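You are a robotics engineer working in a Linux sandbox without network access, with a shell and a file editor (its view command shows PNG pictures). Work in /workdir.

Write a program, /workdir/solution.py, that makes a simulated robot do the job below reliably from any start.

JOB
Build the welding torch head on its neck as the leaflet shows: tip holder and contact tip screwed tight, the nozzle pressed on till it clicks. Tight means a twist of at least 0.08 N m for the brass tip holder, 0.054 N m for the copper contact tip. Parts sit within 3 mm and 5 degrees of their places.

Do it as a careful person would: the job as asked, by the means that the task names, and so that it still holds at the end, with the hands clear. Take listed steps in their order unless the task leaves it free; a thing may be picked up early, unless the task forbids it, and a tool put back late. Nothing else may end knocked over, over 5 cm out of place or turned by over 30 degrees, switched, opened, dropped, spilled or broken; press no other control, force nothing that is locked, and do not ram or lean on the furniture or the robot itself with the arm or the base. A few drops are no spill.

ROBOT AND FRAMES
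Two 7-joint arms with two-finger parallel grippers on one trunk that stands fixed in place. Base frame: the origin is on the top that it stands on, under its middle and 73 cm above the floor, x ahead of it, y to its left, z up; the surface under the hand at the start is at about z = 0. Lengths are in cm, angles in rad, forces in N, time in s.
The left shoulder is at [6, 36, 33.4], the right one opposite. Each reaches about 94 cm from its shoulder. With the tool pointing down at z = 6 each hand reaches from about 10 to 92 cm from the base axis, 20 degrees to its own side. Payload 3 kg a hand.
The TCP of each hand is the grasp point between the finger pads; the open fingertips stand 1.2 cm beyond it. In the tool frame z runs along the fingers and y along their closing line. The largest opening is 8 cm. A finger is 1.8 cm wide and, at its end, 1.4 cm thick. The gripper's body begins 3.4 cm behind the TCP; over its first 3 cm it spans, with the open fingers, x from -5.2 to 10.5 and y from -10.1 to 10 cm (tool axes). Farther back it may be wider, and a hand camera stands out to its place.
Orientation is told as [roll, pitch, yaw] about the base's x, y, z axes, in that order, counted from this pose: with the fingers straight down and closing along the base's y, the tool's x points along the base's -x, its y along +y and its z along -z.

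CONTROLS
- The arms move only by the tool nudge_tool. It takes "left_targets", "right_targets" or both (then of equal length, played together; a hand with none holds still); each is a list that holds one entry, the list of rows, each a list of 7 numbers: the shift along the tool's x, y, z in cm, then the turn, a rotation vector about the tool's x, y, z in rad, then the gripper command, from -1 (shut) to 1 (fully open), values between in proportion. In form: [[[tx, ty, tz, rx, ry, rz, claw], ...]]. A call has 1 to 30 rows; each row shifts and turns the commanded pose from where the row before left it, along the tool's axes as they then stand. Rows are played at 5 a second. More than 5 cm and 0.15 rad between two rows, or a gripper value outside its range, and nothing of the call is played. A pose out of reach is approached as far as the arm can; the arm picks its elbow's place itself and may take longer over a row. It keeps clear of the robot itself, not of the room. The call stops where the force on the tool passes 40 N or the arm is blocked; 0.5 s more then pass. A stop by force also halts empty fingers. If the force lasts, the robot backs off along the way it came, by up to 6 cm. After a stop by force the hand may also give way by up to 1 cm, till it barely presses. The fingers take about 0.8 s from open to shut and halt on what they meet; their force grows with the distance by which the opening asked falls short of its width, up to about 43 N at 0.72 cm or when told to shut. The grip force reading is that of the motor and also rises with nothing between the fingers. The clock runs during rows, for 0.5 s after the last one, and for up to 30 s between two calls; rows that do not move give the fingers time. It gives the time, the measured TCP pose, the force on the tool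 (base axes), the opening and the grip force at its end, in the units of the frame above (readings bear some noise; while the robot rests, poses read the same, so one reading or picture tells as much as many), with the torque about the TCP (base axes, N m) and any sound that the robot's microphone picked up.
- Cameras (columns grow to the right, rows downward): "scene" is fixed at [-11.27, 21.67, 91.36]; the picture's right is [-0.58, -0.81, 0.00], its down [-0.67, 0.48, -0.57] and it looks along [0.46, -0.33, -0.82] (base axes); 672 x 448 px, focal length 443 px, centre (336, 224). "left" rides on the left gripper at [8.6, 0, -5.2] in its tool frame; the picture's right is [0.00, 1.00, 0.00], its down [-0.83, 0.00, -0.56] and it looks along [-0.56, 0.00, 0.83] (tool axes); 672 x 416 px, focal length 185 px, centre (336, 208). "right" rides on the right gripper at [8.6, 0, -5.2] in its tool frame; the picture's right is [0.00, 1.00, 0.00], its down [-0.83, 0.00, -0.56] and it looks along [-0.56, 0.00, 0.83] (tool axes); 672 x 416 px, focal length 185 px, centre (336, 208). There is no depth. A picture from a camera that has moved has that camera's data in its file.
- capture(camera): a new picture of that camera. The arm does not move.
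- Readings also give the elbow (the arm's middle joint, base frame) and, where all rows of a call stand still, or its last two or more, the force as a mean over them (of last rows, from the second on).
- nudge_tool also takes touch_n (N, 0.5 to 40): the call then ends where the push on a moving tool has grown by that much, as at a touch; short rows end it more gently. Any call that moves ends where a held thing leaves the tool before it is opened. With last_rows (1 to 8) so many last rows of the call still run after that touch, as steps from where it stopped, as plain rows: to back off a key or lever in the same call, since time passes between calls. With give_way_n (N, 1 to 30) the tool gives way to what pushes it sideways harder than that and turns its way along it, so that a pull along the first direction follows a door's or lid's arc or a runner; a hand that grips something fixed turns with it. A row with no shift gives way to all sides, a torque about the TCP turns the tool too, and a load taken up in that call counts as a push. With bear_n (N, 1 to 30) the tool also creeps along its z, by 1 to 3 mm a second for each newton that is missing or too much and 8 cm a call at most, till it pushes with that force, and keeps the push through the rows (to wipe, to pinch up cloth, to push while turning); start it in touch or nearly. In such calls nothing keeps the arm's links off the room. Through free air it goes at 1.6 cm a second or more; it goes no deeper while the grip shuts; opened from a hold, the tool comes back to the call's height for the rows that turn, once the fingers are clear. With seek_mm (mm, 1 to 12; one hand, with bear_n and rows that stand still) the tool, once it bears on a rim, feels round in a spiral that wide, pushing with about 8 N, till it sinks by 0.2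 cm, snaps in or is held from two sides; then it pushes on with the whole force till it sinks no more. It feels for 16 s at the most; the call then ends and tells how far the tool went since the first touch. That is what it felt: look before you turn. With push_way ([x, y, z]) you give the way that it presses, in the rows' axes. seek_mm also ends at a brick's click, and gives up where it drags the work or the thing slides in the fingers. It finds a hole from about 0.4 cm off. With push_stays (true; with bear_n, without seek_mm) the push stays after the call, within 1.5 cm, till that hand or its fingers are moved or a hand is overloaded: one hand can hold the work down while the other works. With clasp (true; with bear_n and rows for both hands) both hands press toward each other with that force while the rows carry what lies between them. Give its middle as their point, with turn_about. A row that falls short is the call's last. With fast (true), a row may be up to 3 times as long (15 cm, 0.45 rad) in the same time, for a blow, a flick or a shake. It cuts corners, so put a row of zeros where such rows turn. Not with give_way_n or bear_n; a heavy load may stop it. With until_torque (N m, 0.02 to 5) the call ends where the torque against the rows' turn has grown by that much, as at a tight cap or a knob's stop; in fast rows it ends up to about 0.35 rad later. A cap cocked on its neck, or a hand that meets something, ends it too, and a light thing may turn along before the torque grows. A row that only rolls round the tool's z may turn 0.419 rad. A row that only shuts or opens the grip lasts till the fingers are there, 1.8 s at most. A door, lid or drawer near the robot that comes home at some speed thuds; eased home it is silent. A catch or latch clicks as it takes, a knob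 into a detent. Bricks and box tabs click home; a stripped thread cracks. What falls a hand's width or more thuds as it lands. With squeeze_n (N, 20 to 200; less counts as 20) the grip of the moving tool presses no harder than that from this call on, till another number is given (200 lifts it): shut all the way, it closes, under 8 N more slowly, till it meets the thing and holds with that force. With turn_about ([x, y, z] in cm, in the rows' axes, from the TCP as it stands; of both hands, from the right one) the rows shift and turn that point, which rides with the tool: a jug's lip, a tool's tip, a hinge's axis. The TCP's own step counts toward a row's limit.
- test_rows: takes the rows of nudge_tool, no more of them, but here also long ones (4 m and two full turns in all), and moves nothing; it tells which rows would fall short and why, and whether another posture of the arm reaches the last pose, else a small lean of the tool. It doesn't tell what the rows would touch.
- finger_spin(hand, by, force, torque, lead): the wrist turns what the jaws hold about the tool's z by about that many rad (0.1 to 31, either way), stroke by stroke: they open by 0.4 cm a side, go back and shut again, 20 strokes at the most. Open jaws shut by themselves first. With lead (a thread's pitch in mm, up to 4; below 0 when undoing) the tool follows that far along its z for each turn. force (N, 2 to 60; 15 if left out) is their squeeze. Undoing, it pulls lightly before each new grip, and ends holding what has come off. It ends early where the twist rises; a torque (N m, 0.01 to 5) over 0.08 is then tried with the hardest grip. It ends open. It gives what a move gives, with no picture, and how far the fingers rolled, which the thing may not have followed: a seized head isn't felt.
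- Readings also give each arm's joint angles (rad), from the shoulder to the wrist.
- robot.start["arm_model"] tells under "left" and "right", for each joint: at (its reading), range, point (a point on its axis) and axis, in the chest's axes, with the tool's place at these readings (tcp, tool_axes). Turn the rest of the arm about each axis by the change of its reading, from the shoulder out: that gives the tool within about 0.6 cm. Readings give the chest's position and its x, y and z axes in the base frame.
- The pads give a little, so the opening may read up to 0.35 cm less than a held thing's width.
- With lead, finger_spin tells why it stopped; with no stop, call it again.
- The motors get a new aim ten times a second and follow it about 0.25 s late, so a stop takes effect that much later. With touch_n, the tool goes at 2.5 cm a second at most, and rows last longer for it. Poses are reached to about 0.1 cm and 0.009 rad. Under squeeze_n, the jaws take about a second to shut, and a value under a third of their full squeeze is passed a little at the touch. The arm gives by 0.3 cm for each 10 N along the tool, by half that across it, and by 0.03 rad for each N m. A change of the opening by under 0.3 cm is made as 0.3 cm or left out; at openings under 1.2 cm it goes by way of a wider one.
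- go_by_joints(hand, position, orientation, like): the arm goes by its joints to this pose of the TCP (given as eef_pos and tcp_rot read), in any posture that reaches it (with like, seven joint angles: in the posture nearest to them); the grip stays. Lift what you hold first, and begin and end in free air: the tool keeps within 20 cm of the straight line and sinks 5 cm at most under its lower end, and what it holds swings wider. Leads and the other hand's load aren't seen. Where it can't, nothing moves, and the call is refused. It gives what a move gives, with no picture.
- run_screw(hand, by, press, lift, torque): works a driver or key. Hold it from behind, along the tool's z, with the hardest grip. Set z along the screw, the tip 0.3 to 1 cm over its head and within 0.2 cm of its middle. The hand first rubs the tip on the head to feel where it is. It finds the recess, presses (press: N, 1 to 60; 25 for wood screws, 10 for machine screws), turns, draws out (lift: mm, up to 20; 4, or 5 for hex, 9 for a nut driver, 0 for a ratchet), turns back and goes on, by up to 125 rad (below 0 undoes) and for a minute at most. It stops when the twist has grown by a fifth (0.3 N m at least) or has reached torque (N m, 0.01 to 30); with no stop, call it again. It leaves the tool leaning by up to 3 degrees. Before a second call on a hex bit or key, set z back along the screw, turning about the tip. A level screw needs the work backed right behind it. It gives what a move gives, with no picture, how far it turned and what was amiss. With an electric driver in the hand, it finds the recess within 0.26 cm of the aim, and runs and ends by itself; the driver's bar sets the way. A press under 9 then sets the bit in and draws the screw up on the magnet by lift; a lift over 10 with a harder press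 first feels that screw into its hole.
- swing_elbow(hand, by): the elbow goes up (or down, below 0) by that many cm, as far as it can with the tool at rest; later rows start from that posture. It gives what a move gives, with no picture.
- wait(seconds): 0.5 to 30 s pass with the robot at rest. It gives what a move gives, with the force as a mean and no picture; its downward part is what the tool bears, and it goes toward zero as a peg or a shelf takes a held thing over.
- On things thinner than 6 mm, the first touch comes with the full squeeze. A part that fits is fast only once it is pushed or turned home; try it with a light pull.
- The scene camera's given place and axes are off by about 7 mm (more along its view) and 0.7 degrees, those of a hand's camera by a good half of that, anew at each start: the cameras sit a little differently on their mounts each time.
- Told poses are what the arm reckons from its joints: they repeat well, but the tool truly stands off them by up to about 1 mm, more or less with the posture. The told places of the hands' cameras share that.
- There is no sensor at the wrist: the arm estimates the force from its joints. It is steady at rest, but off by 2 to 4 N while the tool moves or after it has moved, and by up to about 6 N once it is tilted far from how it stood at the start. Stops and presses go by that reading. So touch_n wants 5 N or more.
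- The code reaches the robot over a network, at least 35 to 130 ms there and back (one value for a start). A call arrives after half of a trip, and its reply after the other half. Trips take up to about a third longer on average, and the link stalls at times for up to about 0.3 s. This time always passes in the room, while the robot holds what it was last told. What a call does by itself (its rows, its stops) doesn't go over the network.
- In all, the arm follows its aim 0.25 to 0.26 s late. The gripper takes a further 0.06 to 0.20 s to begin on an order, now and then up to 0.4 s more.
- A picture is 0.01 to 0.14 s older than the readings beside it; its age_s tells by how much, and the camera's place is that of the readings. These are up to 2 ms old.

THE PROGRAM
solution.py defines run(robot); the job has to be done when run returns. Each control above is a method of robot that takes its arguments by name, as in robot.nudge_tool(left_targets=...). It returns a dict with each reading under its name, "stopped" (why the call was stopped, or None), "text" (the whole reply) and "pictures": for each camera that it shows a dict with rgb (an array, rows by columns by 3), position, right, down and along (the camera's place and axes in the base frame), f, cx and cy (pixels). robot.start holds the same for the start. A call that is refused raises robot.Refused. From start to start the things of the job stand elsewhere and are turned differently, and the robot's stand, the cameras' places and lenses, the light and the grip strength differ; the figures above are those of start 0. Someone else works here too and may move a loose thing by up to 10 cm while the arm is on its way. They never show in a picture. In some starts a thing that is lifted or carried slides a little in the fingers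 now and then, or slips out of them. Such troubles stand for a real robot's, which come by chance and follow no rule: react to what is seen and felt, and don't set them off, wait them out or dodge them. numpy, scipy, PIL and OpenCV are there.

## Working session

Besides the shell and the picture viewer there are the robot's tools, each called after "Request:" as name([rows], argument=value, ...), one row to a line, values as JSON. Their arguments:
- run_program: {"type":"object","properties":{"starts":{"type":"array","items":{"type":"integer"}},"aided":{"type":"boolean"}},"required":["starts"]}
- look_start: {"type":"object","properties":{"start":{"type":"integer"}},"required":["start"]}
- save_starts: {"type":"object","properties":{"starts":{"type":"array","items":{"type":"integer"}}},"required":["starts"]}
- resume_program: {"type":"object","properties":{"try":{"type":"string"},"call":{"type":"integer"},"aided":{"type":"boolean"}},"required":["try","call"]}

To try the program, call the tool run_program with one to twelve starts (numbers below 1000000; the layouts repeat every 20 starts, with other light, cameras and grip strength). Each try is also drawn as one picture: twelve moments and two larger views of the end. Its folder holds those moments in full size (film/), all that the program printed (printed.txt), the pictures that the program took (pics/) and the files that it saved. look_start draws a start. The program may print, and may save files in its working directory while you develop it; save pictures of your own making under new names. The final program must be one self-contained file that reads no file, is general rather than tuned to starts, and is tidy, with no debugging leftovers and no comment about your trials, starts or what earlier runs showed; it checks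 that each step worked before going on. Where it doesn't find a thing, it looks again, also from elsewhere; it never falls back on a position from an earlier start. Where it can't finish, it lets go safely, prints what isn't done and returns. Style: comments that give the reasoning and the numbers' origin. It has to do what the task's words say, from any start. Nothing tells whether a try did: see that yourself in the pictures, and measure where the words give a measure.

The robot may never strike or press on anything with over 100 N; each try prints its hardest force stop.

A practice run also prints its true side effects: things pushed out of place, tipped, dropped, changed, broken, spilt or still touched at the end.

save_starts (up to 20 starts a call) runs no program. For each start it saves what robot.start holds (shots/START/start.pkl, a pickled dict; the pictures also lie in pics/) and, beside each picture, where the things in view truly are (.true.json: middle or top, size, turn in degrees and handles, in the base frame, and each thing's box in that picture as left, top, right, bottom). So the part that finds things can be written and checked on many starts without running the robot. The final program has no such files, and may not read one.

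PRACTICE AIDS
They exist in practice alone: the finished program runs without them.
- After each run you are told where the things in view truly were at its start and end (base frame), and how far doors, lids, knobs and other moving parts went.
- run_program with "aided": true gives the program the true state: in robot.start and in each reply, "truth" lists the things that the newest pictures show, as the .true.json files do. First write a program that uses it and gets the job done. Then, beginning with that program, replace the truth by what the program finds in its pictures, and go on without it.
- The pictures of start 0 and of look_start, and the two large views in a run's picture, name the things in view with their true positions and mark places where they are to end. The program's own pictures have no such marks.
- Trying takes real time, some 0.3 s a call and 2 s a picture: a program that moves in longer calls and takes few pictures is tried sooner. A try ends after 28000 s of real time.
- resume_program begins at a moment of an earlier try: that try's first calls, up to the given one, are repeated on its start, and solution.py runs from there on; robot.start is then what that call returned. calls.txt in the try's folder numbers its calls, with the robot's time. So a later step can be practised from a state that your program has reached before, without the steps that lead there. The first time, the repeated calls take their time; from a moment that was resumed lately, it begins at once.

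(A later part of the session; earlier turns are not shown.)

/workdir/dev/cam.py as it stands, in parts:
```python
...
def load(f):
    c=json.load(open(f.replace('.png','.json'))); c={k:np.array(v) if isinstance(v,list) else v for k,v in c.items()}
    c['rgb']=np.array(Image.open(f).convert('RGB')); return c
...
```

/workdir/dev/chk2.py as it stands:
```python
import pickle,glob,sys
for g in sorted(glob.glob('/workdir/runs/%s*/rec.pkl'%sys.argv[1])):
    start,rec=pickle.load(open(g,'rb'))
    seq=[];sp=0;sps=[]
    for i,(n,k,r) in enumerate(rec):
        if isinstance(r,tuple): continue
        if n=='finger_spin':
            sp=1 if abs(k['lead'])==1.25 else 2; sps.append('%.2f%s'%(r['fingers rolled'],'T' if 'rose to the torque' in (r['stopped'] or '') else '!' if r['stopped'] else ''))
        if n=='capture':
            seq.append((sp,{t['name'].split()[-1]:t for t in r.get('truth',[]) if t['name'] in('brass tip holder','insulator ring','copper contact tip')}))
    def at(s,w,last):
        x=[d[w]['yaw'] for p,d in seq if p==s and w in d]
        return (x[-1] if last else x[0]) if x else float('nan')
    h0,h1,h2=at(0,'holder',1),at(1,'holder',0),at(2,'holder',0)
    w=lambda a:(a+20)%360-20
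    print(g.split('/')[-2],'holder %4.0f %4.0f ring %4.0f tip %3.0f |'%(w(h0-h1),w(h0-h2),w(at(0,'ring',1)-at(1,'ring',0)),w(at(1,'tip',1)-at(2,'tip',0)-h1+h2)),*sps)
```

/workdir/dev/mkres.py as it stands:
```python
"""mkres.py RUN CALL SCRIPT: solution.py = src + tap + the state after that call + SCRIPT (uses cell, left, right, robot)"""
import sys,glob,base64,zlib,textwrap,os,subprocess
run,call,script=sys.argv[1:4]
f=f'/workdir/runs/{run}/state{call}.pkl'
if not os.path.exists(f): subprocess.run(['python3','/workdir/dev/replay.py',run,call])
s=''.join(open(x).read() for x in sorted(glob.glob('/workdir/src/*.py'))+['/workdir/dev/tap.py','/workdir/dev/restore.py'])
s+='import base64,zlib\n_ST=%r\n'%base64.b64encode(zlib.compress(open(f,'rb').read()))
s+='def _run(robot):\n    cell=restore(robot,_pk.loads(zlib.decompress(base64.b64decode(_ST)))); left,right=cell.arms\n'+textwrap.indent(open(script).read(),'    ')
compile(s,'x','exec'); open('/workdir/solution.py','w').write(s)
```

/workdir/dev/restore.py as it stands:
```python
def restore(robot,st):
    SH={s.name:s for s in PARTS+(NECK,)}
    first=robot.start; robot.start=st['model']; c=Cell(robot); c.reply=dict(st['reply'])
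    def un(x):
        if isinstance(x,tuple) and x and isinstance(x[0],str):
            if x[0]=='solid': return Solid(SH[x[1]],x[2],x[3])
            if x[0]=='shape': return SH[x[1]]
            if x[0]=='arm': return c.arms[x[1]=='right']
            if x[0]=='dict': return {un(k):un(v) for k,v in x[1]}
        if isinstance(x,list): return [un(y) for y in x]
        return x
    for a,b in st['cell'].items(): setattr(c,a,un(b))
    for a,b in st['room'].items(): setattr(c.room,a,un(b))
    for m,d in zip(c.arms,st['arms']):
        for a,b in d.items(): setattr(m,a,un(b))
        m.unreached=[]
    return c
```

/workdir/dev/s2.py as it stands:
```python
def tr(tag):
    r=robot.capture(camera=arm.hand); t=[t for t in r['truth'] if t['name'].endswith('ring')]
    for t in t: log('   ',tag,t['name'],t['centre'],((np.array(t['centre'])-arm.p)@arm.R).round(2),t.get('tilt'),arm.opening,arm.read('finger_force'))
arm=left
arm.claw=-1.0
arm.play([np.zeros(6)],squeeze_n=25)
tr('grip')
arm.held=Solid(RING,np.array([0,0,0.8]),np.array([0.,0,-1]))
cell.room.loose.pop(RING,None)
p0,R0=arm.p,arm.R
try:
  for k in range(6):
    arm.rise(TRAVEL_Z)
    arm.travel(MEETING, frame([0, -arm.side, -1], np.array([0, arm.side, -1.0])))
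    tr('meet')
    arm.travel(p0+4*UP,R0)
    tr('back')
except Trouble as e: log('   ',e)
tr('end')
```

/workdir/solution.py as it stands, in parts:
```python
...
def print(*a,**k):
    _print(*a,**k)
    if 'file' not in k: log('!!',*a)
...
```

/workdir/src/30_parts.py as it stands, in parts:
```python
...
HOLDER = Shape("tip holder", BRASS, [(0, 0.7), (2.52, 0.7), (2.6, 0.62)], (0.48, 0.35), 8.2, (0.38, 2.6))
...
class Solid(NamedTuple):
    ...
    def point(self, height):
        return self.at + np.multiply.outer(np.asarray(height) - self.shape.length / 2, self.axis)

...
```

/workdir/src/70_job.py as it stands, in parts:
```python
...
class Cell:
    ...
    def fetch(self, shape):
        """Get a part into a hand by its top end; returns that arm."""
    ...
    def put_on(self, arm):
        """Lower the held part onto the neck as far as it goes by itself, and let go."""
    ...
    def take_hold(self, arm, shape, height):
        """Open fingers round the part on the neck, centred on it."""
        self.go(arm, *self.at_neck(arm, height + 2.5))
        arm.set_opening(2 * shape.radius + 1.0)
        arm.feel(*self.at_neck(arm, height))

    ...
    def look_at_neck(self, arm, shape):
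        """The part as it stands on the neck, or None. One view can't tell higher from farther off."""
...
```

```bash
cd /workdir && python3 dev/chk2.py 049; python3 dev/chk2.py 048; for r in runs/05[0-9]_* runs/06[0-4]_*; do echo "== $r"; cut -c1-260 $r/printed.txt | head -16; done
```

```text
049_start200 holder   99   99 ring    2 tip   0 | 20.42 6.74T 0.04T 20.25 4.55T 0.04T
049_start201 holder  161  231 ring   63 tip  -3 | 20.25 7.37T 0.04T 20.25 5.01T 0.45T
049_start202 holder   97   97 ring    0 tip   0 | 20.07 7.00T 0.04T 20.07 5.01T 0.05T
049_start203 holder    7    7 ring    0 tip   0 | 19.37 5.81T 0.04T 17.63 7.24T 0.05T
049_start204 holder  144  239 ring   45 tip  -1 | 20.25 6.81T 0.45T 20.25 5.01T 0.99
049_start205 holder   28   28 ring    0 tip  -3 | 19.20 6.60T 0.04T 19.02 5.45T 0.04T
049_start206 holder  139  226 ring   39 tip  -1 | 20.25 6.79T 0.40T 20.25 5.46T 0.04T
049_start207 holder  139  231 ring   42 tip  -3 | 20.25 6.79T 0.99 20.25 5.43T 0.99
049_start208 holder   79   79 ring    0 tip   0 | 17.10 9.95T 0.04T 20.25 5.60T 0.04T
049_start209 holder  166  234 ring   49 tip  -7 | 20.25 7.24T 0.99 20.25 4.99T 0.99
049_start210 holder   65   65 ring    0 tip   0 | 19.20 8.59T 0.04T 17.45 7.24T 0.04T
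049_start211 holder  140  287 ring   41 tip   1 | 17.80 9.49T 0.04T 20.07 7.40T 0.04T
048_start100 holder   63   63 ring    0 tip  -2 | 20.25 9.51T 0.02T 20.25 4.55T 0.04T
048_start103 holder   78   78 ring    0 tip  -1 | 19.37 8.39T 0.19T 17.63 7.24T 0.99
048_start109 holder   84   84 ring    1 tip  -1 | 20.25 6.47T 0.37T 20.25 5.20T 0.99
048_start112 holder  133  269 ring   43 tip  -8 | 20.25 7.28T 0.04T 20.25 8.15T 0.99
048_start113 holder   91   91 ring    1 tip   1 | 19.55 7.49T 0.52T 20.07 5.01T 0.04T
048_start116 holder  191  191 ring   35 tip  -2 | 20.07 8.32T 0.65T 20.07 4.99T 0.04T
== runs/050_start207
begin [('brass tip holder', [32.0, -8.0, 9.4], 120.0), ('copper contact tip', [32.0, -8.0, 11.6], -38.0), ('contact tip rack', [21.0, -14.5, 0.6], -90.0)]
30 0.097 rolled 0.035 strokes 2 the twist at the wrist rose to the torque asked for heard None [('brass tip holder', [32.0, -8.0, 9.4], 108.0), ('copper contact tip', [32.0, -8.0, 11.6], -52.0), ('contact tip rack', [21.0, -14.5, 0.6], -90.0)]
30 0.097 rolled 0.349 strokes 2 the twist at the wrist rose to the torque asked for heard None [('brass tip holder', [32.0, -8.0, 9.4], 96.0), ('copper contact tip', [32.0, -8.0, 11.6], -64.0), ('contact tip rack', [21.0, -14.5, 0.6], -90.0)]
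30 0.097 rolled 0.035 strokes 2 the twist at the wrist rose to the torque asked for heard None [('brass tip holder', [32.0, -8.0, 9.4], 96.0), ('copper contact tip', [32.0, -8.0, 11.6], -63.0), ('contact tip rack', [21.0, -14.5, 0.6], -90.0)]
30 0.12 rolled 0.035 strokes 2 the twist at the wrist rose to the torque asked for heard None [('brass tip holder', [32.0, -8.0, 9.4], 94.0), ('copper contact tip', [32.0, -8.0, 11.6], -65.0), ('contact tip rack', [21.0, -14.5, 0.6], -90.0)]
30 0.15 rolled 0.995 strokes 1 None heard None [('brass tip holder', [32.0, -8.0, 9.4], 58.0), ('copper contact tip', [32.0, -8.0, 11.6], -102.0), ('contact tip rack', [21.0, -14.5, 0.6], -90.0)]
== runs/051_start207
begin [(9.6, -109.0)] [-0.038, 0.592, 1.019, 2.306, -0.845, 0.684, -3.44] 2.22
4.503 None [(9.5, -7.0)] -1.84
free -0.104+-0.003
gripped -0.091+-0.003 [(9.5, -7.0)]
0 0 roll -2.028 0.013+-0.003 [(9.5, -21.0)] None 36.0
0 1 roll -2.278 0.036+-0.004 [(9.5, -35.0)] None 35.5
0 2 roll -2.528 0.003+-0.003 [(9.5, -49.0)] None 36.3
0 3 roll -2.777 -0.073+-0.003 [(9.5, -64.0)] None 36.1
0 4 roll -3.028 0.072+-0.003 [(9.5, -78.0)] None 36.2
0 5 roll 3.007 -0.022+-0.005 [(9.5, -92.0)] None 36.3
free -0.009+-0.002
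gripped -0.000+-0.003 [(9.5, -92.0)]
1 0 roll -2.028 -0.008+-0.004 [(9.5, -106.0)] None 35.5
1 1 roll -2.278 0.028+-0.005 [(9.5, -121.0)] None 35.7
1 2 roll -2.524 0.002+-0.004 [(9.5, -135.0)] None 35.7
1 3 roll -2.771 -0.071+-0.003 [(9.5, -149.0)] None 36.3
== runs/052_start207
6.004 None [(7.6, 113.0), (9.5, -93.0)] -3.154
0.02 rolled 0.176 stopped in row 6 (left hand): the torque grew by the amount  [(7.6, 112.0), (9.5, -104.0)] None 36.2 1.31 [-0.9, 0.3, 0.6]
0.03 rolled 0.563 stopped in row 15 (left hand): the torque grew by the amount [(7.6, 90.0), (9.5, -141.0)] None 35.6 1.35 [-1.7, 1.0, -0.3]
0.04 rolled 0.005 stopped in row 2 (left hand): the torque grew by the amount  [(7.6, 90.0), (9.5, -141.0)] None 35.6 1.35 [-1.6, -0.1, -0.5]
0.05 rolled 0.015 stopped in row 2 (left hand): the torque grew by the amount  [(7.6, 89.0), (9.5, -142.0)] None 36.7 1.34 [-0.9, 1.0, 0.1]
0.06 rolled 0.037 stopped in row 3 (left hand): the torque grew by the amount  [(7.6, 87.0), (9.5, -145.0)] None 35.7 1.33 [-1.1, 0.5, -0.8]
0.08 rolled 0.070 stopped in row 3 (left hand): the torque grew by the amount  [(7.6, 82.0), (9.5, -149.0)] None 35.5 1.31 [-1.5, 0.1, -0.6]
0.1 rolled 0.022 stopped in row 2 (left hand): the torque grew by the amount  [(7.6, 82.0), (9.5, -150.0)] None 35.8 1.31 [-2.1, 1.2, -0.4]
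0.12 rolled 0.012 stopped in row 2 (left hand): the torque grew by the amount  [(7.6, 82.0), (9.5, -149.0)] None 36.2 1.31 [-2.9, 0.3, 0.1]
0.15 rolled 0.068 stopped in row 3 (left hand): the torque grew by the amount  [(7.6, 79.0), (9.5, -153.0)] None 35.9 1.31 [-1.2, 0.3, -0.9]
0.2 rolled 1.059  [(7.6, 40.0), (9.5, 146.0)] None 35.7 1.31 [-1.4, -0.7, -0.5]
0.25 rolled 0.407 stopped in row 10 (left hand): the torque grew by the amount [(7.6, 16.0), (9.5, 120.0)] None 35.8 1.35 [-2.4, 1.6, -0.4]
0.3 rolled 1.049  [(7.6, 12.0), (9.4, 113.0)] None 36.2 1.34 [-1.3, 2.0, -0.3]
== runs/053_start200
19.007 None
6.493 None [(9.5, 27)]
0.04 -0.00T[(9.5, 27)]
0.06 0.01[(9.5, 27)] 0.00[(9.5, 27)] 0.00[(9.5, 27)] 0.00[(9.5, 27)]
0.08 0.00[(9.5, 27)] 0.00[(9.5, 27)] 0.00[(9.5, 27)] 0.00[(9.5, 27)]
0.1 0.00[(9.5, 27)] 0.00[(9.5, 27)] 0.00[(9.5, 27)] 0.00[(9.5, 27)]
0.12 0.00[(9.5, 27)] 0.00[(9.5, 27)] 0.00[(9.5, 27)] 0.00[(9.5, 27)]
0.15 0.00[(9.5, 27)] 0.00[(9.5, 27)] 0.00[(9.5, 27)] 0.00[(9.5, 27)]
0.18 0.00[(9.5, 27)] 0.00[(9.5, 27)] 0.00[(9.5, 27)] 0.00[(9.5, 27)]
0.21 0.00[(9.5, 27)] 0.00[(9.5, 27)] 0.00[(9.5, 27)] 0.00[(9.5, 27)]
0.25 0.00[(9.5, 27)] 0.00[(9.5, 27)] 0.00[(9.5, 27)] 0.00[(9.5, 27)]
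0.3 0.00[(9.5, 27)] 0.00[(9.5, 27)] 0.00[(9.5, 27)] 0.00[(9.5, 27)]
== runs/053_start207
19.007 None
6.493 None [(9.5, -23)]
0.04 0.01T[(9.5, -23)]
0.06 0.00T[(9.5, -24)]
0.08 0.00T[(9.5, -25)]
0.1 0.01T[(9.5, -26)]
0.12 0.02T[(9.5, -27)]
0.15 0.01T[(9.5, -27)]
0.18 0.03T[(9.5, -27)]
0.21 0.53[(9.5, -27)] 0.34T[(9.5, -27)]
0.25 0.53[(9.5, -27)] 0.39T[(9.5, -27)]
0.3 0.53[(9.5, -27)] 0.52[(9.5, -27)] 0.11T[(9.5, -27)]
== runs/054_start207
[(9.5, [8.2, 10.8], -27)] [32.17, -7.87, 10.32]
-0.2 1.32 rolled 1.079  [(9.5, [8.2, 10.8], -27)] None 1.33 [-0.9, 0.7, 1.1]
-0.5 1.33 rolled 0.630 stopped in row 15 (l [(9.5, [8.2, 10.8], -27)] None 1.33 [-2.1, 2.1, -0.4]
-0.8 1.33 rolled 1.057  [(9.5, [8.2, 10.8], -27)] None 1.32 [-1.5, 0.7, -0.4]
-1.1 1.32 rolled 1.054  [(9.5, [8.2, 10.8], -27)] None 1.32 [-1.4, -0.7, -0.4]
-1.4 1.31 rolled 1.051  [(9.5, [8.2, 10.8], -27)] None 1.32 [-1.9, -1.4, -0.7]
-1.7 1.31 rolled 1.067  [(9.5, [8.2, 10.8], -27)] None 1.32 [-1.5, 1.2, -0.6]
0.12 0.035 2 the twist at the wrist rose to the torque asked for None [(9.5, [8.2, 10.8], -25)]
0.15 0.035 2 the twist at the wrist rose to the torque asked for None [(9.5, [8.2, 10.8], -27)]
0.2 2.007 3 None None [(9.5, [8.2, 10.8], -27)]
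0.25 2.007 2 None None [(9.5, [8.2, 10.8], -27)]
0.3 2.007 2 None None [(9.5, [8.2, 10.8], -27)]
0.4 2.007 3 None None [(9.5, [8.2, 10.8], -27)]
== runs/055_start207
[(10.0, [8.7, 11.3], -28)] [32.07, -7.9, 10.84]
20.246 None [(9.6, [8.3, 10.9], -108)]
4.555 the twist at the wrist rose to the torque asked for [(9.5, [8.2, 10.8], -27)]
== runs/056_start207
[(0, 10.0, 113.0), (232, 9.9, 113.0), (517, 9.8, 113.0), (798, 9.7, 113.0), (1076, 9.6, 113.0), (1383, 9.5, 113.0), (1511, 9.5, 112.0), (1537, 9.5, 106.0), (1551, 9.5, 93.0), (1566, 9.5, 78.0)] the twist at the wrist rose to the torque asked for
== runs/057_start207
[(0, 10.0, -40.0), (155, 10.0, None), (180, 10.0, -40.0), (232, 9.9, -40.0), (516, 9.8, -40.0), (797, 9.7, -40.0), (1077, 9.6, -40.0), (1387, 9.5, -40.0), (1431, 9.5, -40.0)] the twist at the wrist rose to the torque asked for
== runs/058_start207
(10.0, -28, 'ring', 113, [32.0, -8.0, 7.6], 0)
plain -> (9.5, -157, 'ring', 76, [32.0, -8.0, 7.6], 0)
None 0 FNone undone (9.6, 119, 'ring', 113) -> (9.5, -26, 'ring', 113, [32.0, -8.0, 7.6], 0)
[0, 0, 0] 0 F[-1.6, 1.3, -0.2] undone (9.6, -110, 'ring', 113) -> (9.5, -47, 'ring', 113, [32.0, -8.0, 7.6], 0)
[0.15, 0, 0] 0 F[-7.3, 0.5, 1.8] undone (9.6, -121, 'ring', 113) -> (9.5, -150, 'ring', 82, [32.0, -8.0, 7.6], 0)
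[-0.15, 0, 0] 0 F[0.8, -1.4, -1.1] undone (9.5, -108, 'ring', 111) -> (9.5, -108, 'ring', 111, [32.0, -8.0, 7.6], 0)
[0, 0.15, 0] 0 F[-4.0, -2.4, 0.4] undone (9.6, 163, 'ring', 110) -> (9.5, -153, 'ring', 79, [32.0, -8.0, 7.6], 0)
[0, -0.15, 0] 0 F[-2.4, 3.1, 1.4] undone (9.5, -108, 'ring', 113) -> (9.5, -108, 'ring', 113, [32.0, -8.0, 7.6], 0)
[0, 0, 0] 0.3 F[-1.6, 1.1, 0.5] undone (9.5, -42, 'ring', 96) -> (9.5, -42, 'ring', 96, [32.0, -8.0, 7.6], 0)
[0, 0, 0] 0 F[-1.9, 1.7, 1.9] undone (9.6, -154, 'ring', 96) -> (9.5, -114, 'ring', 96, [32.0, -8.0, 7.6], 0)
== runs/059_start207
lead 1.25 force 22 from -293 stop 126 ringdrag 34 rolled 6.964 5 | undo -3.997 217 
lead 1.25 force 22 from -91 stop 0 ringdrag 0 rolled 1.553 3 | undo -3.997 211 
lead 1.25 force 22 from -211 stop 0 ringdrag 0 rolled 3.892 3 | undo -3.997 229 
lead 1.25 force 22 from -229 stop 0 ringdrag 0 rolled 3.91 3 | undo -3.997 230 
lead 1.25 force 22 from -230 stop -2 ringdrag 0 rolled 4.398 3 | undo -3.997 228 
lead 1.25 force 22 from -230 stop 0 ringdrag 0 rolled 4.189 4 | undo -3.997 229 
lead 3.0 force 22 from -229 stop -1 ringdrag 0 rolled 3.665 3 | undo -3.997 228 
lead 3.0 force 22 from -229 stop 0 ringdrag 0 rolled 3.944 3 | undo -3.997 211 
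lead 3.0 force 22 from -211 stop -1 ringdrag 0 rolled 4.032 3 | undo -3.997 228 
lead 3.0 force 22 from -229 stop 0 ringdrag 0 rolled 4.241 4 | undo -3.997 228 
lead 0.0 force 22 from -228 stop -1 ringdrag 0 rolled 3.595 3 | undo -3.997 227 
lead 0.0 force 22 from -228 stop -1 ringdrag 0 rolled 3.962 3 | undo -3.997 229 
lead 0.0 force 22 from -230 stop -3 ringdrag 0 rolled 4.154 3 | undo -3.997 221 
lead 0.0 force 22 from -224 stop 0 ringdrag 0 rolled 3.56 4 | undo -3.997 223 
lead 1.25 force 50 from -223 stop -6 ringdrag 0 rolled 3.822 4 | undo -3.997 230 
lead 1.25 force 50 from -236 stop 0 ringdrag 0 rolled 3.595 3 | undo -3.997 216 
== runs/060_start207
lead 1.25 force 22 from -294 stop -6 ringdrag -40 rolled 5.079 4 | undo -3.997 226 
lead 1.25 force 22 from -232 stop -4 ringdrag 0 rolled 6.475 6 | undo -3.997 216 
lead 1.25 force 22 from -220 stop -2 ringdrag 0 rolled 3.386 4 | undo -3.997 228 
lead 1.25 force 22 from -230 stop -2 ringdrag 0 rolled 3.578 4 | undo -3.997 229 
lead 1.25 force 22 from -231 stop -2 ringdrag 0 rolled 3.56 4 | undo -3.997 228 
lead 1.25 force 22 from -230 stop -2 ringdrag 0 rolled 3.56 4 | undo -3.997 228 
lead 3.0 force 22 from -230 stop -1 ringdrag 0 rolled 3.578 4 | undo -3.997 229 
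lead 3.0 force 22 from -230 stop -2 ringdrag 0 rolled 3.56 4 | undo -3.997 228 
lead 3.0 force 22 from -230 stop -3 ringdrag 0 rolled 3.56 4 | undo -3.997 227 
lead 3.0 force 22 from -230 stop -5 ringdrag 0 rolled 3.56 4 | undo -3.997 229 
lead 0.0 force 22 from -234 stop -4 ringdrag 0 rolled 3.735 4 | undo -3.997 228 
lead 0.0 force 22 from -232 stop -5 ringdrag 0 rolled 3.56 4 | undo -3.997 229 
lead 0.0 force 22 from -234 stop -4 ringdrag 0 rolled 3.735 4 | undo -3.997 229 
lead 0.0 force 22 from -233 stop -4 ringdrag 0 rolled 3.735 4 | undo -3.997 229 
lead 1.25 force 50 from -233 stop -6 ringdrag 0 rolled 3.56 4 | undo -3.997 230 
lead 1.25 force 50 from -236 stop -9 ringdrag 0 rolled 3.735 4 | undo -3.997 229 
== runs/061_start205
lead 1.25 force 22 from -340 stop 25 ringdrag 0 rolled 6.475 5 | undo -3.997 230 
lead 1.25 force 22 from -205 stop -3 ringdrag 0 rolled 3.683 4 | undo -3.997 229 
lead 1.25 force 22 from -232 stop 28 ringdrag 0 rolled 4.608 4 | undo -3.997 224 
lead 1.25 force 22 from -196 stop 27 ringdrag 0 rolled 4.171 4 | undo -3.997 230 
lead 1.25 force 22 from -203 stop -4 ringdrag 0 rolled 3.578 4 | undo -3.997 228 
== runs/062_start210
lead 1.25 force 22 from -340 stop 91 ringdrag 0 rolled 7.243 5 | undo -3.997 229 
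lead 1.25 force 22 from -138 stop 18 ringdrag 0 rolled 4.608 6 | undo -3.997 226 
lead 1.25 force 22 from -208 stop 18 ringdrag 0 rolled 3.997 4 | undo -3.997 228 
lead 1.25 force 22 from -210 stop 18 ringdrag 0 rolled 4.014 4 | undo -3.997 229 
lead 1.25 force 22 from -211 stop -6 ringdrag 0 rolled 3.456 3 | undo -3.997 229 
== runs/063_start200
lead 1.25 force 22 from -89 stop 99 ringdrag 1 rolled 9.826 6 | undo -3.997 197 
lead 1.25 force 22 from -98 stop -11 ringdrag 0 rolled 1.518 4 | undo -3.997 230 
lead 1.25 force 22 from -241 stop -2 ringdrag 0 rolled 3.735 3 | undo -3.997 216 
lead 1.25 force 22 from -218 stop -8 ringdrag 0 rolled 3.63 4 | undo -3.997 229 
lead 1.25 force 22 from -237 stop 1 ringdrag 0 rolled 7.208 10 | undo -3.997 221 
== runs/064_start206
lead 1.25 force 22 from -294 stop 129 ringdrag 34 rolled 6.981 5 | undo -3.997 219 
lead 1.25 force 22 from -90 stop 0 ringdrag 0 rolled 1.745 3 | undo -3.997 229 
lead 1.25 force 22 from -229 stop 0 ringdrag 0 rolled 3.595 3 | undo -3.997 229 
lead 1.25 force 22 from -229 stop 0 ringdrag 0 rolled 4.154 3 | undo -3.997 230 
lead 1.25 force 22 from -230 stop 1 ringdrag 0 rolled 4.363 3 | undo -3.997 229 
```

```bash
cd /workdir && cat > dev/brk.py <<'E'
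import numpy as np
def tools(robot):
    hand=min(('left','right'),key=lambda h:robot.start[h+'_eef_pos'][2])
    S={'r':robot.start}
    def yaw():
        r=robot.capture(camera=hand)
        return ' '.join('%s%d'%(t['name'].split()[-1][0],t['yaw']) for t in r['truth'] if t['name'] in('brass tip holder','insulator ring','copper contact tip') and t['centre'][2]>5)
    def rows(rs,claw,**k):
        S['r']=robot.nudge_tool(**{hand+'_targets':[[list(map(float,r))+[claw] for r in rs]]},**k); return S['r']
    cl=robot.start[hand+'_opening']/4-1
    def q(): return S['r'][hand+'_joint angles'][6]
    def probe(sign,Ts,n=15):
        for T in Ts:
            if abs(q())>1.5:
                d=q(); m=int(abs(d)/0.3)+1; rows([[0,0,0,0,0,d/m]]*m+[[0]*6]*2,cl)
            rows([[0]*6]*3,-1.0,squeeze_n=200); a=q()
            r=rows([[0,0,0.0003*sign,0,0,0.02*sign]]*n,-1.0,until_torque=T); b=q()
            rows([[0]*6],cl)
            print('  %+.3f rolled %.2f %s %s %s'%(sign*T,a-b,'STOP' if r['stopped'] else 'free',yaw(),r.get('heard') or ''),flush=True)
            if not r['stopped']: return False
        return True
    def spin(by,force,torque,lead):
        r=S['r']=robot.finger_spin(hand=hand,by=by,force=force,torque=torque,lead=lead*np.sign(by))
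        print('  spin',by,force,torque,'->',r['fingers rolled'],r['strokes'],(r['stopped'] or '')[:40],yaw(),r[hand+'_eef_pos'][2],r[hand+'_wrist_force'],r.get('heard') or '',flush=True); return r
    return hand,S,yaw,rows,probe,spin
E
cat dev/brk.py > solution.py; cat >> solution.py <<'E'
def run(robot):
    hand,S,yaw,rows,probe,spin=tools(robot)
    r=robot.capture(camera=hand); print([t for t in r['truth'] if 'holder' in t['name']])
    up=(0.02,0.04,0.06,0.08,0.1,0.12,0.15,0.18,0.22)
    print('undo',yaw()); probe(-1,up)
    for rep in range(3):
        print('again')
        spin(-2.0,40,0.3,1.25)
        spin(31,22,0.12,1.25)
        print('forward'); probe(1,up[1:7])
        print('undo'); probe(-1,up)
E
grep -n "finger_spin" runs/068_start314/calls.txt
```

```text
252:252 476.9 s finger_spin
253:253 520.9 s finger_spin
254:254 545.6 s finger_spin
258:258 567.4 s finger_spin
259:259 580.9 s finger_spin
442:442 924.6 s finger_spin
443:443 967.8 s finger_spin
444:444 979.4 s finger_spin
```

Request:
resume_program(try="068_start314", call=259, aided=true)

```text
start 314: the program ran to its end; ended at 791 s after 118 calls; force stops 0; side effects: none; picture: runs/069_start314/film.png
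truly, at the start (base frame, cm): insulator ring middle [19.0, -8.4, 0.6], turned 4.0 degrees; gas diffuser middle [31.3, -1.7, 1.1], turned -77.0 degrees; brass tip holder middle [43.1, 11.7, 0.7], turned 159.0 degrees; copper contact tip middle [29.1, -14.4, 0.5], turned -144.0 degrees; gas nozzle middle [23.4, 6.1, 1.2], turned -34.0 degrees; torch head leaflet middle [59.1, 5.5, 13.3], turned -89.0 degrees; striped capacitor middle [42.0, -26.5, 3.5], turned -90.0 degrees; board relay middle [42.5, -32.9, 2.1], turned 0.0 degrees; striped capacitor middle [35.0, -26.5, 3.5], turned 0.0 degrees; power board leaflet middle [62.4, -50.0, 13.3], turned -90.0 degrees; contact tip rack middle [26.0, -4.5, 0.6], turned -90.0 degrees; board relay middle [35.5, -32.9, 2.1], turned 0.0 degrees; pink parts pad middle [35.0, -29.5, 0.6], turned -90.0 degrees
truly, at the end (base frame, cm): insulator ring middle [37.0, 2.0, 7.6], turned -26.0 degrees; gas diffuser middle [31.3, -1.7, 1.1], turned -77.0 degrees; brass tip holder middle [37.0, 2.0, 9.5], turned -7.0 degrees; copper contact tip middle [29.1, -14.4, 0.5], turned -144.0 degrees; gas nozzle middle [23.4, 6.1, 1.2], turned -34.0 degrees; contact tip rack middle [26.0, -4.5, 0.6], turned -90.0 degrees; torch head leaflet middle [59.1, 5.5, 13.3], turned -89.0 degrees; striped capacitor middle [35.0, -26.5, 3.5], turned 0.0 degrees; striped capacitor middle [42.0, -26.5, 3.5], turned -90.0 degrees; striped capacitor middle [28.0, -26.5, 3.5], turned -180.0 degrees; power board leaflet middle [62.4, -50.0, 13.3], turned -90.0 degrees; pink parts pad middle [35.0, -29.5, 0.6], turned -90.0 degrees; board relay middle [35.5, -32.9, 2.1], turned 0.0 degrees; board relay middle [42.5, -32.9, 2.1], turned 0.0 degrees; grey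 parts pad middle [35.0, -70.5, 1.1], turned -90.0 degrees
[{'name': 'brass tip holder', 'centre': [37.0, 2.0, 9.5], 'size': [1.4, 1.4, 2.6], 'yaw': -54.0, 'tilt': 0, 'foot_top_z': [8.2, 10.8]}]
undo r-26 h-54
  -0.020 rolled -0.01 STOP r-26 h-53 
  -0.040 rolled -0.27 free r-26 h-36 
again
  spin -2.0 40 0.3 -> -2.007 2  r-26 h78 10.4 [-0.9, 2.3, 1.0] 
  spin 31 22 0.12 -> 1.92 3 the twist at the wrist rose to the torqu r-26 h-32 10.37 [-0.1, 2.2, 0.9] 
forward
  +0.040 rolled 0.10 STOP r-26 h-38 
  +0.060 rolled 0.28 free r-26 h-55 
undo
  -0.020 rolled -0.28 free r-26 h-38 
again
  spin -2.0 40 0.3 -> -2.007 2  r-26 h77 10.39 [-1.0, 2.7, 1.2] 
  spin 31 22 0.12 -> 1.99 3 the twist at the wrist rose to the torqu r-26 h-32 10.34 [-0.3, 0.1, -0.1] 
forward
  +0.040 rolled 0.05 STOP r-26 h-35 
  +0.060 rolled 0.07 STOP r-26 h-39 
  +0.080 rolled 0.28 free r-26 h-56 
undo
  -0.020 rolled -0.02 STOP r-26 h-54 
  -0.040 rolled -0.04 STOP r-26 h-52 
  -0.060 rolled -0.22 STOP r-26 h-39 
  -0.080 rolled -0.17 STOP r-26 h-29 
  -0.100 rolled -0.28 free r-26 h-12 
again
  spin -2.0 40 0.3 -> -2.007 2  r-26 h103 10.36 [-0.8, 1.7, 0.8] 
  spin 31 22 0.12 -> 2.409 4 the twist at the wrist rose to the torqu r-26 h-28 10.29 [-0.9, 2.1, -0.1] 
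forward
  +0.040 rolled 0.01 STOP r-26 h-29 
  +0.060 rolled 0.00 STOP r-26 h-29 
  +0.080 rolled 0.01 STOP r-26 h-29 
  +0.100 rolled 0.02 STOP r-26 h-30 
  +0.120 rolled 0.02 STOP r-26 h-31 
  +0.150 rolled 0.01 STOP r-26 h-32 
undo
  -0.020 rolled -0.01 STOP r-26 h-31 
  -0.040 rolled -0.00 STOP r-26 h-31 
  -0.060 rolled -0.03 STOP r-26 h-29 
  -0.080 rolled -0.01 STOP r-26 h-28 
  -0.100 rolled -0.01 STOP r-26 h-27 
  -0.120 rolled -0.05 STOP r-26 h-24 
  -0.150 rolled -0.28 free r-26 h-7
```

```bash
cd /workdir && cat dev/brk.py > solution.py; cat >> solution.py <<'E'
from scipy.spatial.transform import Rotation as Ro
def run(robot):
    hand,S,yaw,rows,probe,spin=tools(robot)
    cl=robot.start[hand+'_opening']/4-1
    def q(): return S['r'][hand+'_joint angles'][6]
    def R(): return Ro.from_euler('xyz',S['r'][hand+'_tcp_rot']).as_matrix()@np.diag([-1.,1,-1])
    def P(): return np.array(S['r'][hand+'_eef_pos'])
    home=P().copy(); print(hand,home)
    def goto(p,claw,roll=0):
        m=int(abs(roll)/0.3)+1; v=(p-P())@R(); rows([[*v,0,0,0]]+[[0,0,0,0,0,roll/m]]*m+[[0]*6]*3,claw)
    def sweep(tag,d):
        spin(-1.5,50,0.3,1.25)
        goto(home,cl,q()-2.0)
        rows([[0]*6]*3,-1.0,squeeze_n=200); f0=np.array(S['r'][hand+'_wrist_force'])
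        goto(P()+d,-1.0); f1=np.array(S['r'][hand+'_wrist_force'])
        out=[]; a=q()
        for k in range(14):
            r=rows([[0,0,0.0006,0,0,0.03]]*20,-1.0,until_torque=0.04)
            out.append('%.2f%s'%(a-q(),'*' if r['stopped'] else ''))
            if a-q()>2.6: break
        print(tag,d,f0,f1,*out,yaw(),flush=True)
        rows([[0]*6],cl)
        probe(-1,(0.04,0.08,0.12,0.16))
    for d in ([0,0,0],[0,0,0],[0,0,-0.3],[0,0,0.3],[0.12,0,0],[-0.12,0,0],[0,0.12,0],[0,-0.12,0]):
        sweep('',np.array(d,float))
E
```

```text
(no output)
```

Request:
resume_program(try="068_start314", call=259, aided=true)

```text
start 314: the program ran to its end; ended at 1055 s after 272 calls; force stops 0; side effects: none; picture: runs/070_start314/film.png
truly, at the start (base frame, cm): insulator ring middle [19.0, -8.4, 0.6], turned 4.0 degrees; gas diffuser middle [31.3, -1.7, 1.1], turned -77.0 degrees; brass tip holder middle [43.1, 11.7, 0.7], turned 159.0 degrees; copper contact tip middle [29.1, -14.4, 0.5], turned -144.0 degrees; gas nozzle middle [23.4, 6.1, 1.2], turned -34.0 degrees; torch head leaflet middle [59.1, 5.5, 13.3], turned -89.0 degrees; striped capacitor middle [42.0, -26.5, 3.5], turned -90.0 degrees; board relay middle [42.5, -32.9, 2.1], turned 0.0 degrees; striped capacitor middle [35.0, -26.5, 3.5], turned 0.0 degrees; power board leaflet middle [62.4, -50.0, 13.3], turned -90.0 degrees; contact tip rack middle [26.0, -4.5, 0.6], turned -90.0 degrees; board relay middle [35.5, -32.9, 2.1], turned 0.0 degrees; pink parts pad middle [35.0, -29.5, 0.6], turned -90.0 degrees
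truly, at the end (base frame, cm): insulator ring middle [37.0, 2.0, 7.6], turned -26.0 degrees; gas diffuser middle [31.3, -1.7, 1.1], turned -77.0 degrees; brass tip holder middle [37.0, 2.0, 9.5], turned -40.0 degrees; copper contact tip middle [29.1, -14.4, 0.5], turned -144.0 degrees; gas nozzle middle [23.4, 6.1, 1.2], turned -34.0 degrees; contact tip rack middle [26.0, -4.5, 0.6], turned -90.0 degrees; torch head leaflet middle [59.1, 5.5, 13.3], turned -89.0 degrees; striped capacitor middle [35.0, -26.5, 3.5], turned 0.0 degrees; striped capacitor middle [42.0, -26.5, 3.5], turned -90.0 degrees; striped capacitor middle [28.0, -26.5, 3.5], turned -180.0 degrees; power board leaflet middle [62.4, -50.0, 13.3], turned -90.0 degrees; pink parts pad middle [35.0, -29.5, 0.6], turned -90.0 degrees; board relay middle [35.5, -32.9, 2.1], turned 0.0 degrees; board relay middle [42.5, -32.9, 2.1], turned 0.0 degrees; ring choke middle [28.0, -32.9, 2.6], turned 0.0 degrees; grey parts pad middle [35.0, -70.5, 1.1], turned -90.0 degrees
9* 0.89* 0.91* 0.92* 0.93* 0.94* 0.95* 0.96* 0.97* 0.98* 0.99* r-26 h-28
  -0.040 rolled -0.01 STOP r-26 h-28 
  -0.080 rolled -0.01 STOP r-26 h-27 
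  -0.120 rolled -0.03 STOP r-26 h-25 
  -0.160 rolled -0.28 free r-26 h-8 
  spin -1.5 50 0.3 -> -1.501 2  r-26 h79 10.35 [-1.4, 0.8, 0.2] 
 [0. 0. 0.] [-0.4  1.5  0.6] [-0.3  1.5  0.6] 0.58 0.69* 1.02* 1.58 1.61* 1.68* 1.69* 1.70* 1.71* 1.72* 1.73* 1.73* 1.74* 1.75* r-26 h-28
  -0.040 rolled -0.01 STOP r-26 h-27 
  -0.080 rolled -0.01 STOP r-26 h-26 
  -0.120 rolled -0.02 STOP r-26 h-25 
  -0.160 rolled -0.28 free r-26 h-8 
  spin -1.5 50 0.3 -> -1.501 2  r-26 h77 10.3 [-0.7, 2.4, -0.6] 
 [ 0.   0.  -0.3] [1.  0.4 0. ] [0.3 4.3 7.8] 0.03* 0.06* 0.62 0.70* 0.74* 0.86* 0.94* 0.97* 1.54 1.57* 1.64* 1.65* 1.66* 1.67* r-26 h-24
  -0.040 rolled -0.01 STOP r-26 h-24 
  -0.080 rolled -0.01 STOP r-26 h-23 
  -0.120 rolled -0.28 free r-26 h-6 
  spin -1.5 50 0.3 -> -1.501 2  r-26 h79 10.31 [-0.7, 2.6, 0.8] 
 [0.  0.  0.3] [1.7 2.3 0.2] [ 3.   0.6 -7.4] 0.04* 0.12* 0.19* 0.41* 0.98 1.27* 1.37* 1.94 2.02* 2.22* 2.30* 2.31* 2.32* 2.34* r-26 h-57
  -0.040 rolled -0.27 STOP r-26 h-41 
  -0.080 rolled -0.19 STOP r-26 h-30 
  -0.120 rolled -0.29 free r-26 h-12 
  spin -1.5 50 0.3 -> -1.501 2  r-26 h74 10.32 [-1.0, 1.4, -0.3] 
 [0.12 0.   0.  ] [0.6 0.8 0.3] [-2.3 -0.1  0.8] 0.17* 0.41* 0.54* 0.57* 1.14 1.22* 1.36* 1.41* 1.68* 1.69* 1.70* 1.71* 1.71* 1.72* r-26 h-30
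  -0.040 rolled -0.01 STOP r-26 h-30 
  -0.080 rolled -0.01 STOP r-26 h-29 
  -0.120 rolled -0.02 STOP r-26 h-28 
  -0.160 rolled -0.28 free r-26 h-12 
  spin -1.5 50 0.3 -> -1.501 2  r-26 h75 10.41 [0.2, 2.3, 0.0] 
 [-0.12  0.    0.  ] [1.7 1.1 0.2] [ 4.6 -0.3  0.1] 0.06* 0.10* 0.21* 0.78 1.15* 1.21* 1.33* 1.60* 1.63* 1.64* 1.66* 1.66* 1.67* 1.68* r-26 h-27
  -0.040 rolled -0.00 STOP r-26 h-27 
  -0.080 rolled -0.02 STOP r-26 h-26 
  -0.120 rolled -0.02 STOP r-26 h-25 
  -0.160 rolled -0.28 free r-26 h-8 
  spin -1.5 50 0.3 -> -1.501 2  r-26 h79 10.35 [0.0, 1.7, 0.3] 
 [0.   0.12 0.  ] [ 0.9  1.5 -0.7] [ 1.8 -1.1 -0.8] 0.03* 0.52* 0.56* 0.57* 1.14 1.38* 1.57* 1.65* 1.67* 1.68* 1.69* 1.70* 1.71* 1.71* r-26 h-25
  -0.040 rolled -0.01 STOP r-26 h-25 
  -0.080 rolled -0.02 STOP r-26 h-23 
  -0.120 rolled -0.28 free r-26 h-6 
  spin -1.5 50 0.3 -> -1.501 2  r-26 h79 10.38 [-0.9, 2.2, 0.8] 
 [ 0.   -0.12  0.  ] [ 1.4 -0.2  0.7] [1.  4.7 1.5] 0.09* 0.18* 0.75 1.31 1.39* 1.83* 1.83* 2.01* 2.08* 2.10* 2.29* 2.32* 2.36* 2.38* r-26 h-57
  -0.040 rolled -0.28 free r-26 h-40
```

```bash
cd /workdir && grep -nE ">> fit|>> inspect" runs/068_start314/log.txt | head -3; grep -B3 -m1 ">> fit" runs/068_start314/log.txt | cut -c1-150; cat > /tmp/s.py <<'E'
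arm=cell.fetch(HOLDER); cell.put_on(arm)
seen=cell.look_at_neck(arm,HOLDER)
class R2:
    def __getattr__(s,n): return getattr(robot,n)
cell.take_hold(arm,HOLDER,seen.point(2.4)[2])
r2=R2(); r2.start=cell.reply
hand,S,yaw,rows,probe,spin=tools(r2)
print('set on',yaw())
for k in range(3):
    if spin(31,22,0.12,1.25)['stopped']: break
probe(-1,(0.05,0.1))
for rep in range(6):
    spin(-2.5,50,0.3,1.25)
    spin(31,22,0.12,1.25)
    probe(-1,(0.05,0.1))
E
cat dev/brk.py /tmp/s.py > /tmp/s2.py
```

```text
84:>> fit (, insulator ring)
85:>> inspect (, insulator ring)
141:>> fit (, tip holder)
#73 nudge l t 145.8 [36.97, 2.05, 12.96] [-0.002, -0.002, -0.497] op 8.0 F [0.8, 0.5, 0.1] targets=13 
#74 capture left ring [19.0, -8.4, 0.6]/0 diffuser [31.3, -1.7, 1.1]/0 holder [43.1, 11.7, 0.7]/90 tip [29.1, -14.4, 0.5]/90 nozzle [23.4, 6.1, 1.2]/9
  = neck left [37.011, 2.004, 7.88]
>> fit (, insulator ring)
```

```bash
cd /workdir && sed -i 's/^import numpy as np$//' /tmp/s2.py && python3 dev/mkres.py 068_start314 75 /tmp/s2.py; sed -n 74,76p runs/068_start314/calls.txt; sed -n 86,88p runs/068_start314/log.txt | cut -c1-100
```

```text
saved 75 call no. 75
74 145.9 s capture
75 146.3 s test_rows
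76 146.4 s test_rows
#75 test l eve every row is in reach
#76 test l eve every row is in reach
#77 nudge l t 147.8 [36.95, 2.05, 21.02] [-0.002, -0.002, -0.497] op 8.0 F [0.0, 1.1, -0.4] targets=
```

Request:
resume_program(try="068_start314", call=75, aided=true)

```text
start 314: the program ran to its end; ended at 753 s after 221 calls; force stops 0; side effects: none; picture: runs/071_start314/film.png
truly, at the start (base frame, cm): insulator ring middle [19.0, -8.4, 0.6], turned 4.0 degrees; gas diffuser middle [31.3, -1.7, 1.1], turned -77.0 degrees; brass tip holder middle [43.1, 11.7, 0.7], turned 159.0 degrees; copper contact tip middle [29.1, -14.4, 0.5], turned -144.0 degrees; gas nozzle middle [23.4, 6.1, 1.2], turned -34.0 degrees; torch head leaflet middle [59.1, 5.5, 13.3], turned -89.0 degrees; striped capacitor middle [42.0, -26.5, 3.5], turned -90.0 degrees; board relay middle [42.5, -32.9, 2.1], turned 0.0 degrees; striped capacitor middle [35.0, -26.5, 3.5], turned 0.0 degrees; power board leaflet middle [62.4, -50.0, 13.3], turned -90.0 degrees; contact tip rack middle [26.0, -4.5, 0.6], turned -90.0 degrees; board relay middle [35.5, -32.9, 2.1], turned 0.0 degrees; pink parts pad middle [35.0, -29.5, 0.6], turned -90.0 degrees
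truly, at the end (base frame, cm): insulator ring middle [19.0, -8.4, 0.6], turned 4.0 degrees; gas diffuser middle [31.3, -1.7, 1.1], turned -77.0 degrees; brass tip holder middle [37.0, 2.0, 9.5], turned -11.0 degrees; copper contact tip middle [29.1, -14.4, 0.5], turned -144.0 degrees; gas nozzle middle [23.4, 6.1, 1.2], turned -34.0 degrees; contact tip rack middle [26.0, -4.5, 0.6], turned -90.0 degrees; torch head leaflet middle [59.1, 5.5, 13.3], turned -89.0 degrees; striped capacitor middle [35.0, -26.5, 3.5], turned 0.0 degrees; striped capacitor middle [42.0, -26.5, 3.5], turned -90.0 degrees; striped capacitor middle [28.0, -26.5, 3.5], turned -180.0 degrees; power board leaflet middle [62.4, -50.0, 13.3], turned -90.0 degrees; pink parts pad middle [35.0, -29.5, 0.6], turned -90.0 degrees; board relay middle [35.5, -32.9, 2.1], turned 0.0 degrees; board relay middle [42.5, -32.9, 2.1], turned 0.0 degrees; ring choke middle [28.0, -32.9, 2.6], turned 0.0 degrees; grey parts pad middle [35.0, -70.5, 1.1], turned -90.0 degrees
set on h-37
  spin 31 22 0.12 -> 20.071 7  h-105 10.4 [0.5, 1.2, 0.7] 
  spin 31 22 0.12 -> 4.974 5 the twist at the wrist rose to the torqu h-32 10.3 [-0.9, 1.9, 0.3] 
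  -0.050 rolled -0.00 STOP h-31 
  -0.100 rolled -0.03 STOP h-29 
  spin -2.5 50 0.3 -> -2.496 3  h114 10.34 [-0.7, 2.0, 0.8] 
  spin 31 22 0.12 -> 5.271 9 the arm has no room for the strokes h-33 10.38 [-0.9, 1.8, 0.5] 
  -0.050 rolled -0.01 STOP h-30 
  -0.100 rolled -0.01 STOP h-29 
  spin -2.5 50 0.3 -> -2.496 3  h114 10.44 [0.1, 2.3, 0.3] 
  spin 31 22 0.12 -> 2.426 4 the twist at the wrist rose to the torqu h-34 10.37 [-1.2, 2.5, 1.4] 
  -0.050 rolled -0.01 STOP h-34 
  -0.100 rolled -0.01 STOP h-33 
  spin -2.5 50 0.3 -> -2.496 2  h110 10.41 [-1.4, 1.3, 0.2] 
  spin 31 22 0.12 -> 2.618 3 the twist at the wrist rose to the torqu h-31 10.34 [-0.4, 2.0, -0.1] 
  -0.050 rolled -0.01 STOP h-31 
  -0.100 rolled -0.00 STOP h-30 
  spin -2.5 50 0.3 -> -2.496 2  h113 10.39 [-0.5, 1.6, 1.1] 
  spin 31 22 0.12 -> 2.705 3 the twist at the wrist rose to the torqu h-32 10.33 [0.6, 1.1, 0.5] 
  -0.050 rolled -0.01 STOP h-32 
  -0.100 rolled -0.01 STOP h-31 
  spin -2.5 50 0.3 -> -2.496 2  h112 10.38 [-0.2, 1.4, 0.6] 
  spin 31 22 0.12 -> 2.653 3 the twist at the wrist rose to the torqu h-34 10.35 [-0.5, 1.4, 0.9] 
  -0.050 rolled -0.01 STOP h-34 
  -0.100 rolled -0.01 STOP h-33 
  spin -2.5 50 0.3 -> -2.496 3  h110 10.39 [-0.5, 2.0, 0.1] 
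  spin 31 22 0.12 -> 2.374 4 the twist at the wrist rose to the torqu h-28 10.34 [-0.3, 1.9, 0.3] 
  -0.050 rolled -0.01 STOP h-28 
  -0.100 rolled -0.26 free h-11
```

```bash
cd /workdir && python3 - <<'E'
from PIL import Image,ImageDraw
import glob,json
fs=sorted(glob.glob('runs/067_start310/pics/*.png'),key=lambda f:int(f.split('/')[-1].split('_')[0]))
out=[]
for f in fs:
    n=int(f.split('/')[-1].split('_')[0]); j=json.load(open(f[:-3]+'json'))
    if 690<n<930: out.append((f.split('/')[-1][:-4],[round(x) for x in j['position']]))
print(out)
E
```

```text
[('691_right', [36, -12, 19]), ('700_right', [29, 8, 25]), ('709_right', [31, 18, 21]), ('711_right', [29, 8, 21]), ('718_right', [29, 8, 25]), ('728_right', [31, 18, 21]), ('730_right', [29, 8, 21]), ('741_right', [31, 18, 21]), ('743_right', [29, 8, 21]), ('750_right', [29, 8, 25]), ('759_right', [31, 18, 21]), ('761_right', [29, 8, 21]), ('769_right', [29, 8, 25]), ('778_right', [31, 18, 21]), ('780_right', [29, 8, 21]), ('791_right', [31, 18, 21]), ('793_right', [29, 8, 21]), ('800_right', [29, 8, 25]), ('810_right', [31, 18, 21]), ('812_right', [29, 8, 21]), ('823_right', [31, 18, 21]), ('825_right', [29, 8, 21]), ('831_right', [20, 10, 39]), ('833_right', [37, -4, 39]), ('835_right', [29, -16, 35]), ('843_left', [20, -10, 39]), ('845_left', [37, 4, 39]), ('847_left', [29, 16, 35]), ('857_right', [31, 18, 21]), ('859_right', [29, 8, 21]), ('865_right', [16, 1, 39]), ('867_right', [33, -13, 39]), ('869_right', [25, -25, 35]), ('877_left', [16, -1, 39]), ('879_left', [33, 13, 39]), ('881_left', [25, 25, 35]), ('890_right', [31, 18, 21]), ('892_right', [29, 8, 21]), ('898_right', [19, 19, 41]), ('900_right', [36, 5, 41]), ('902_right', [28, -7, 37]), ('911_left', [19, -19, 41]), ('913_left', [36, -5, 41]), ('915_left',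 [28, 7, 37]), ('924_right', [31, 18, 21]), ('926_right', [29, 8, 21])]
```

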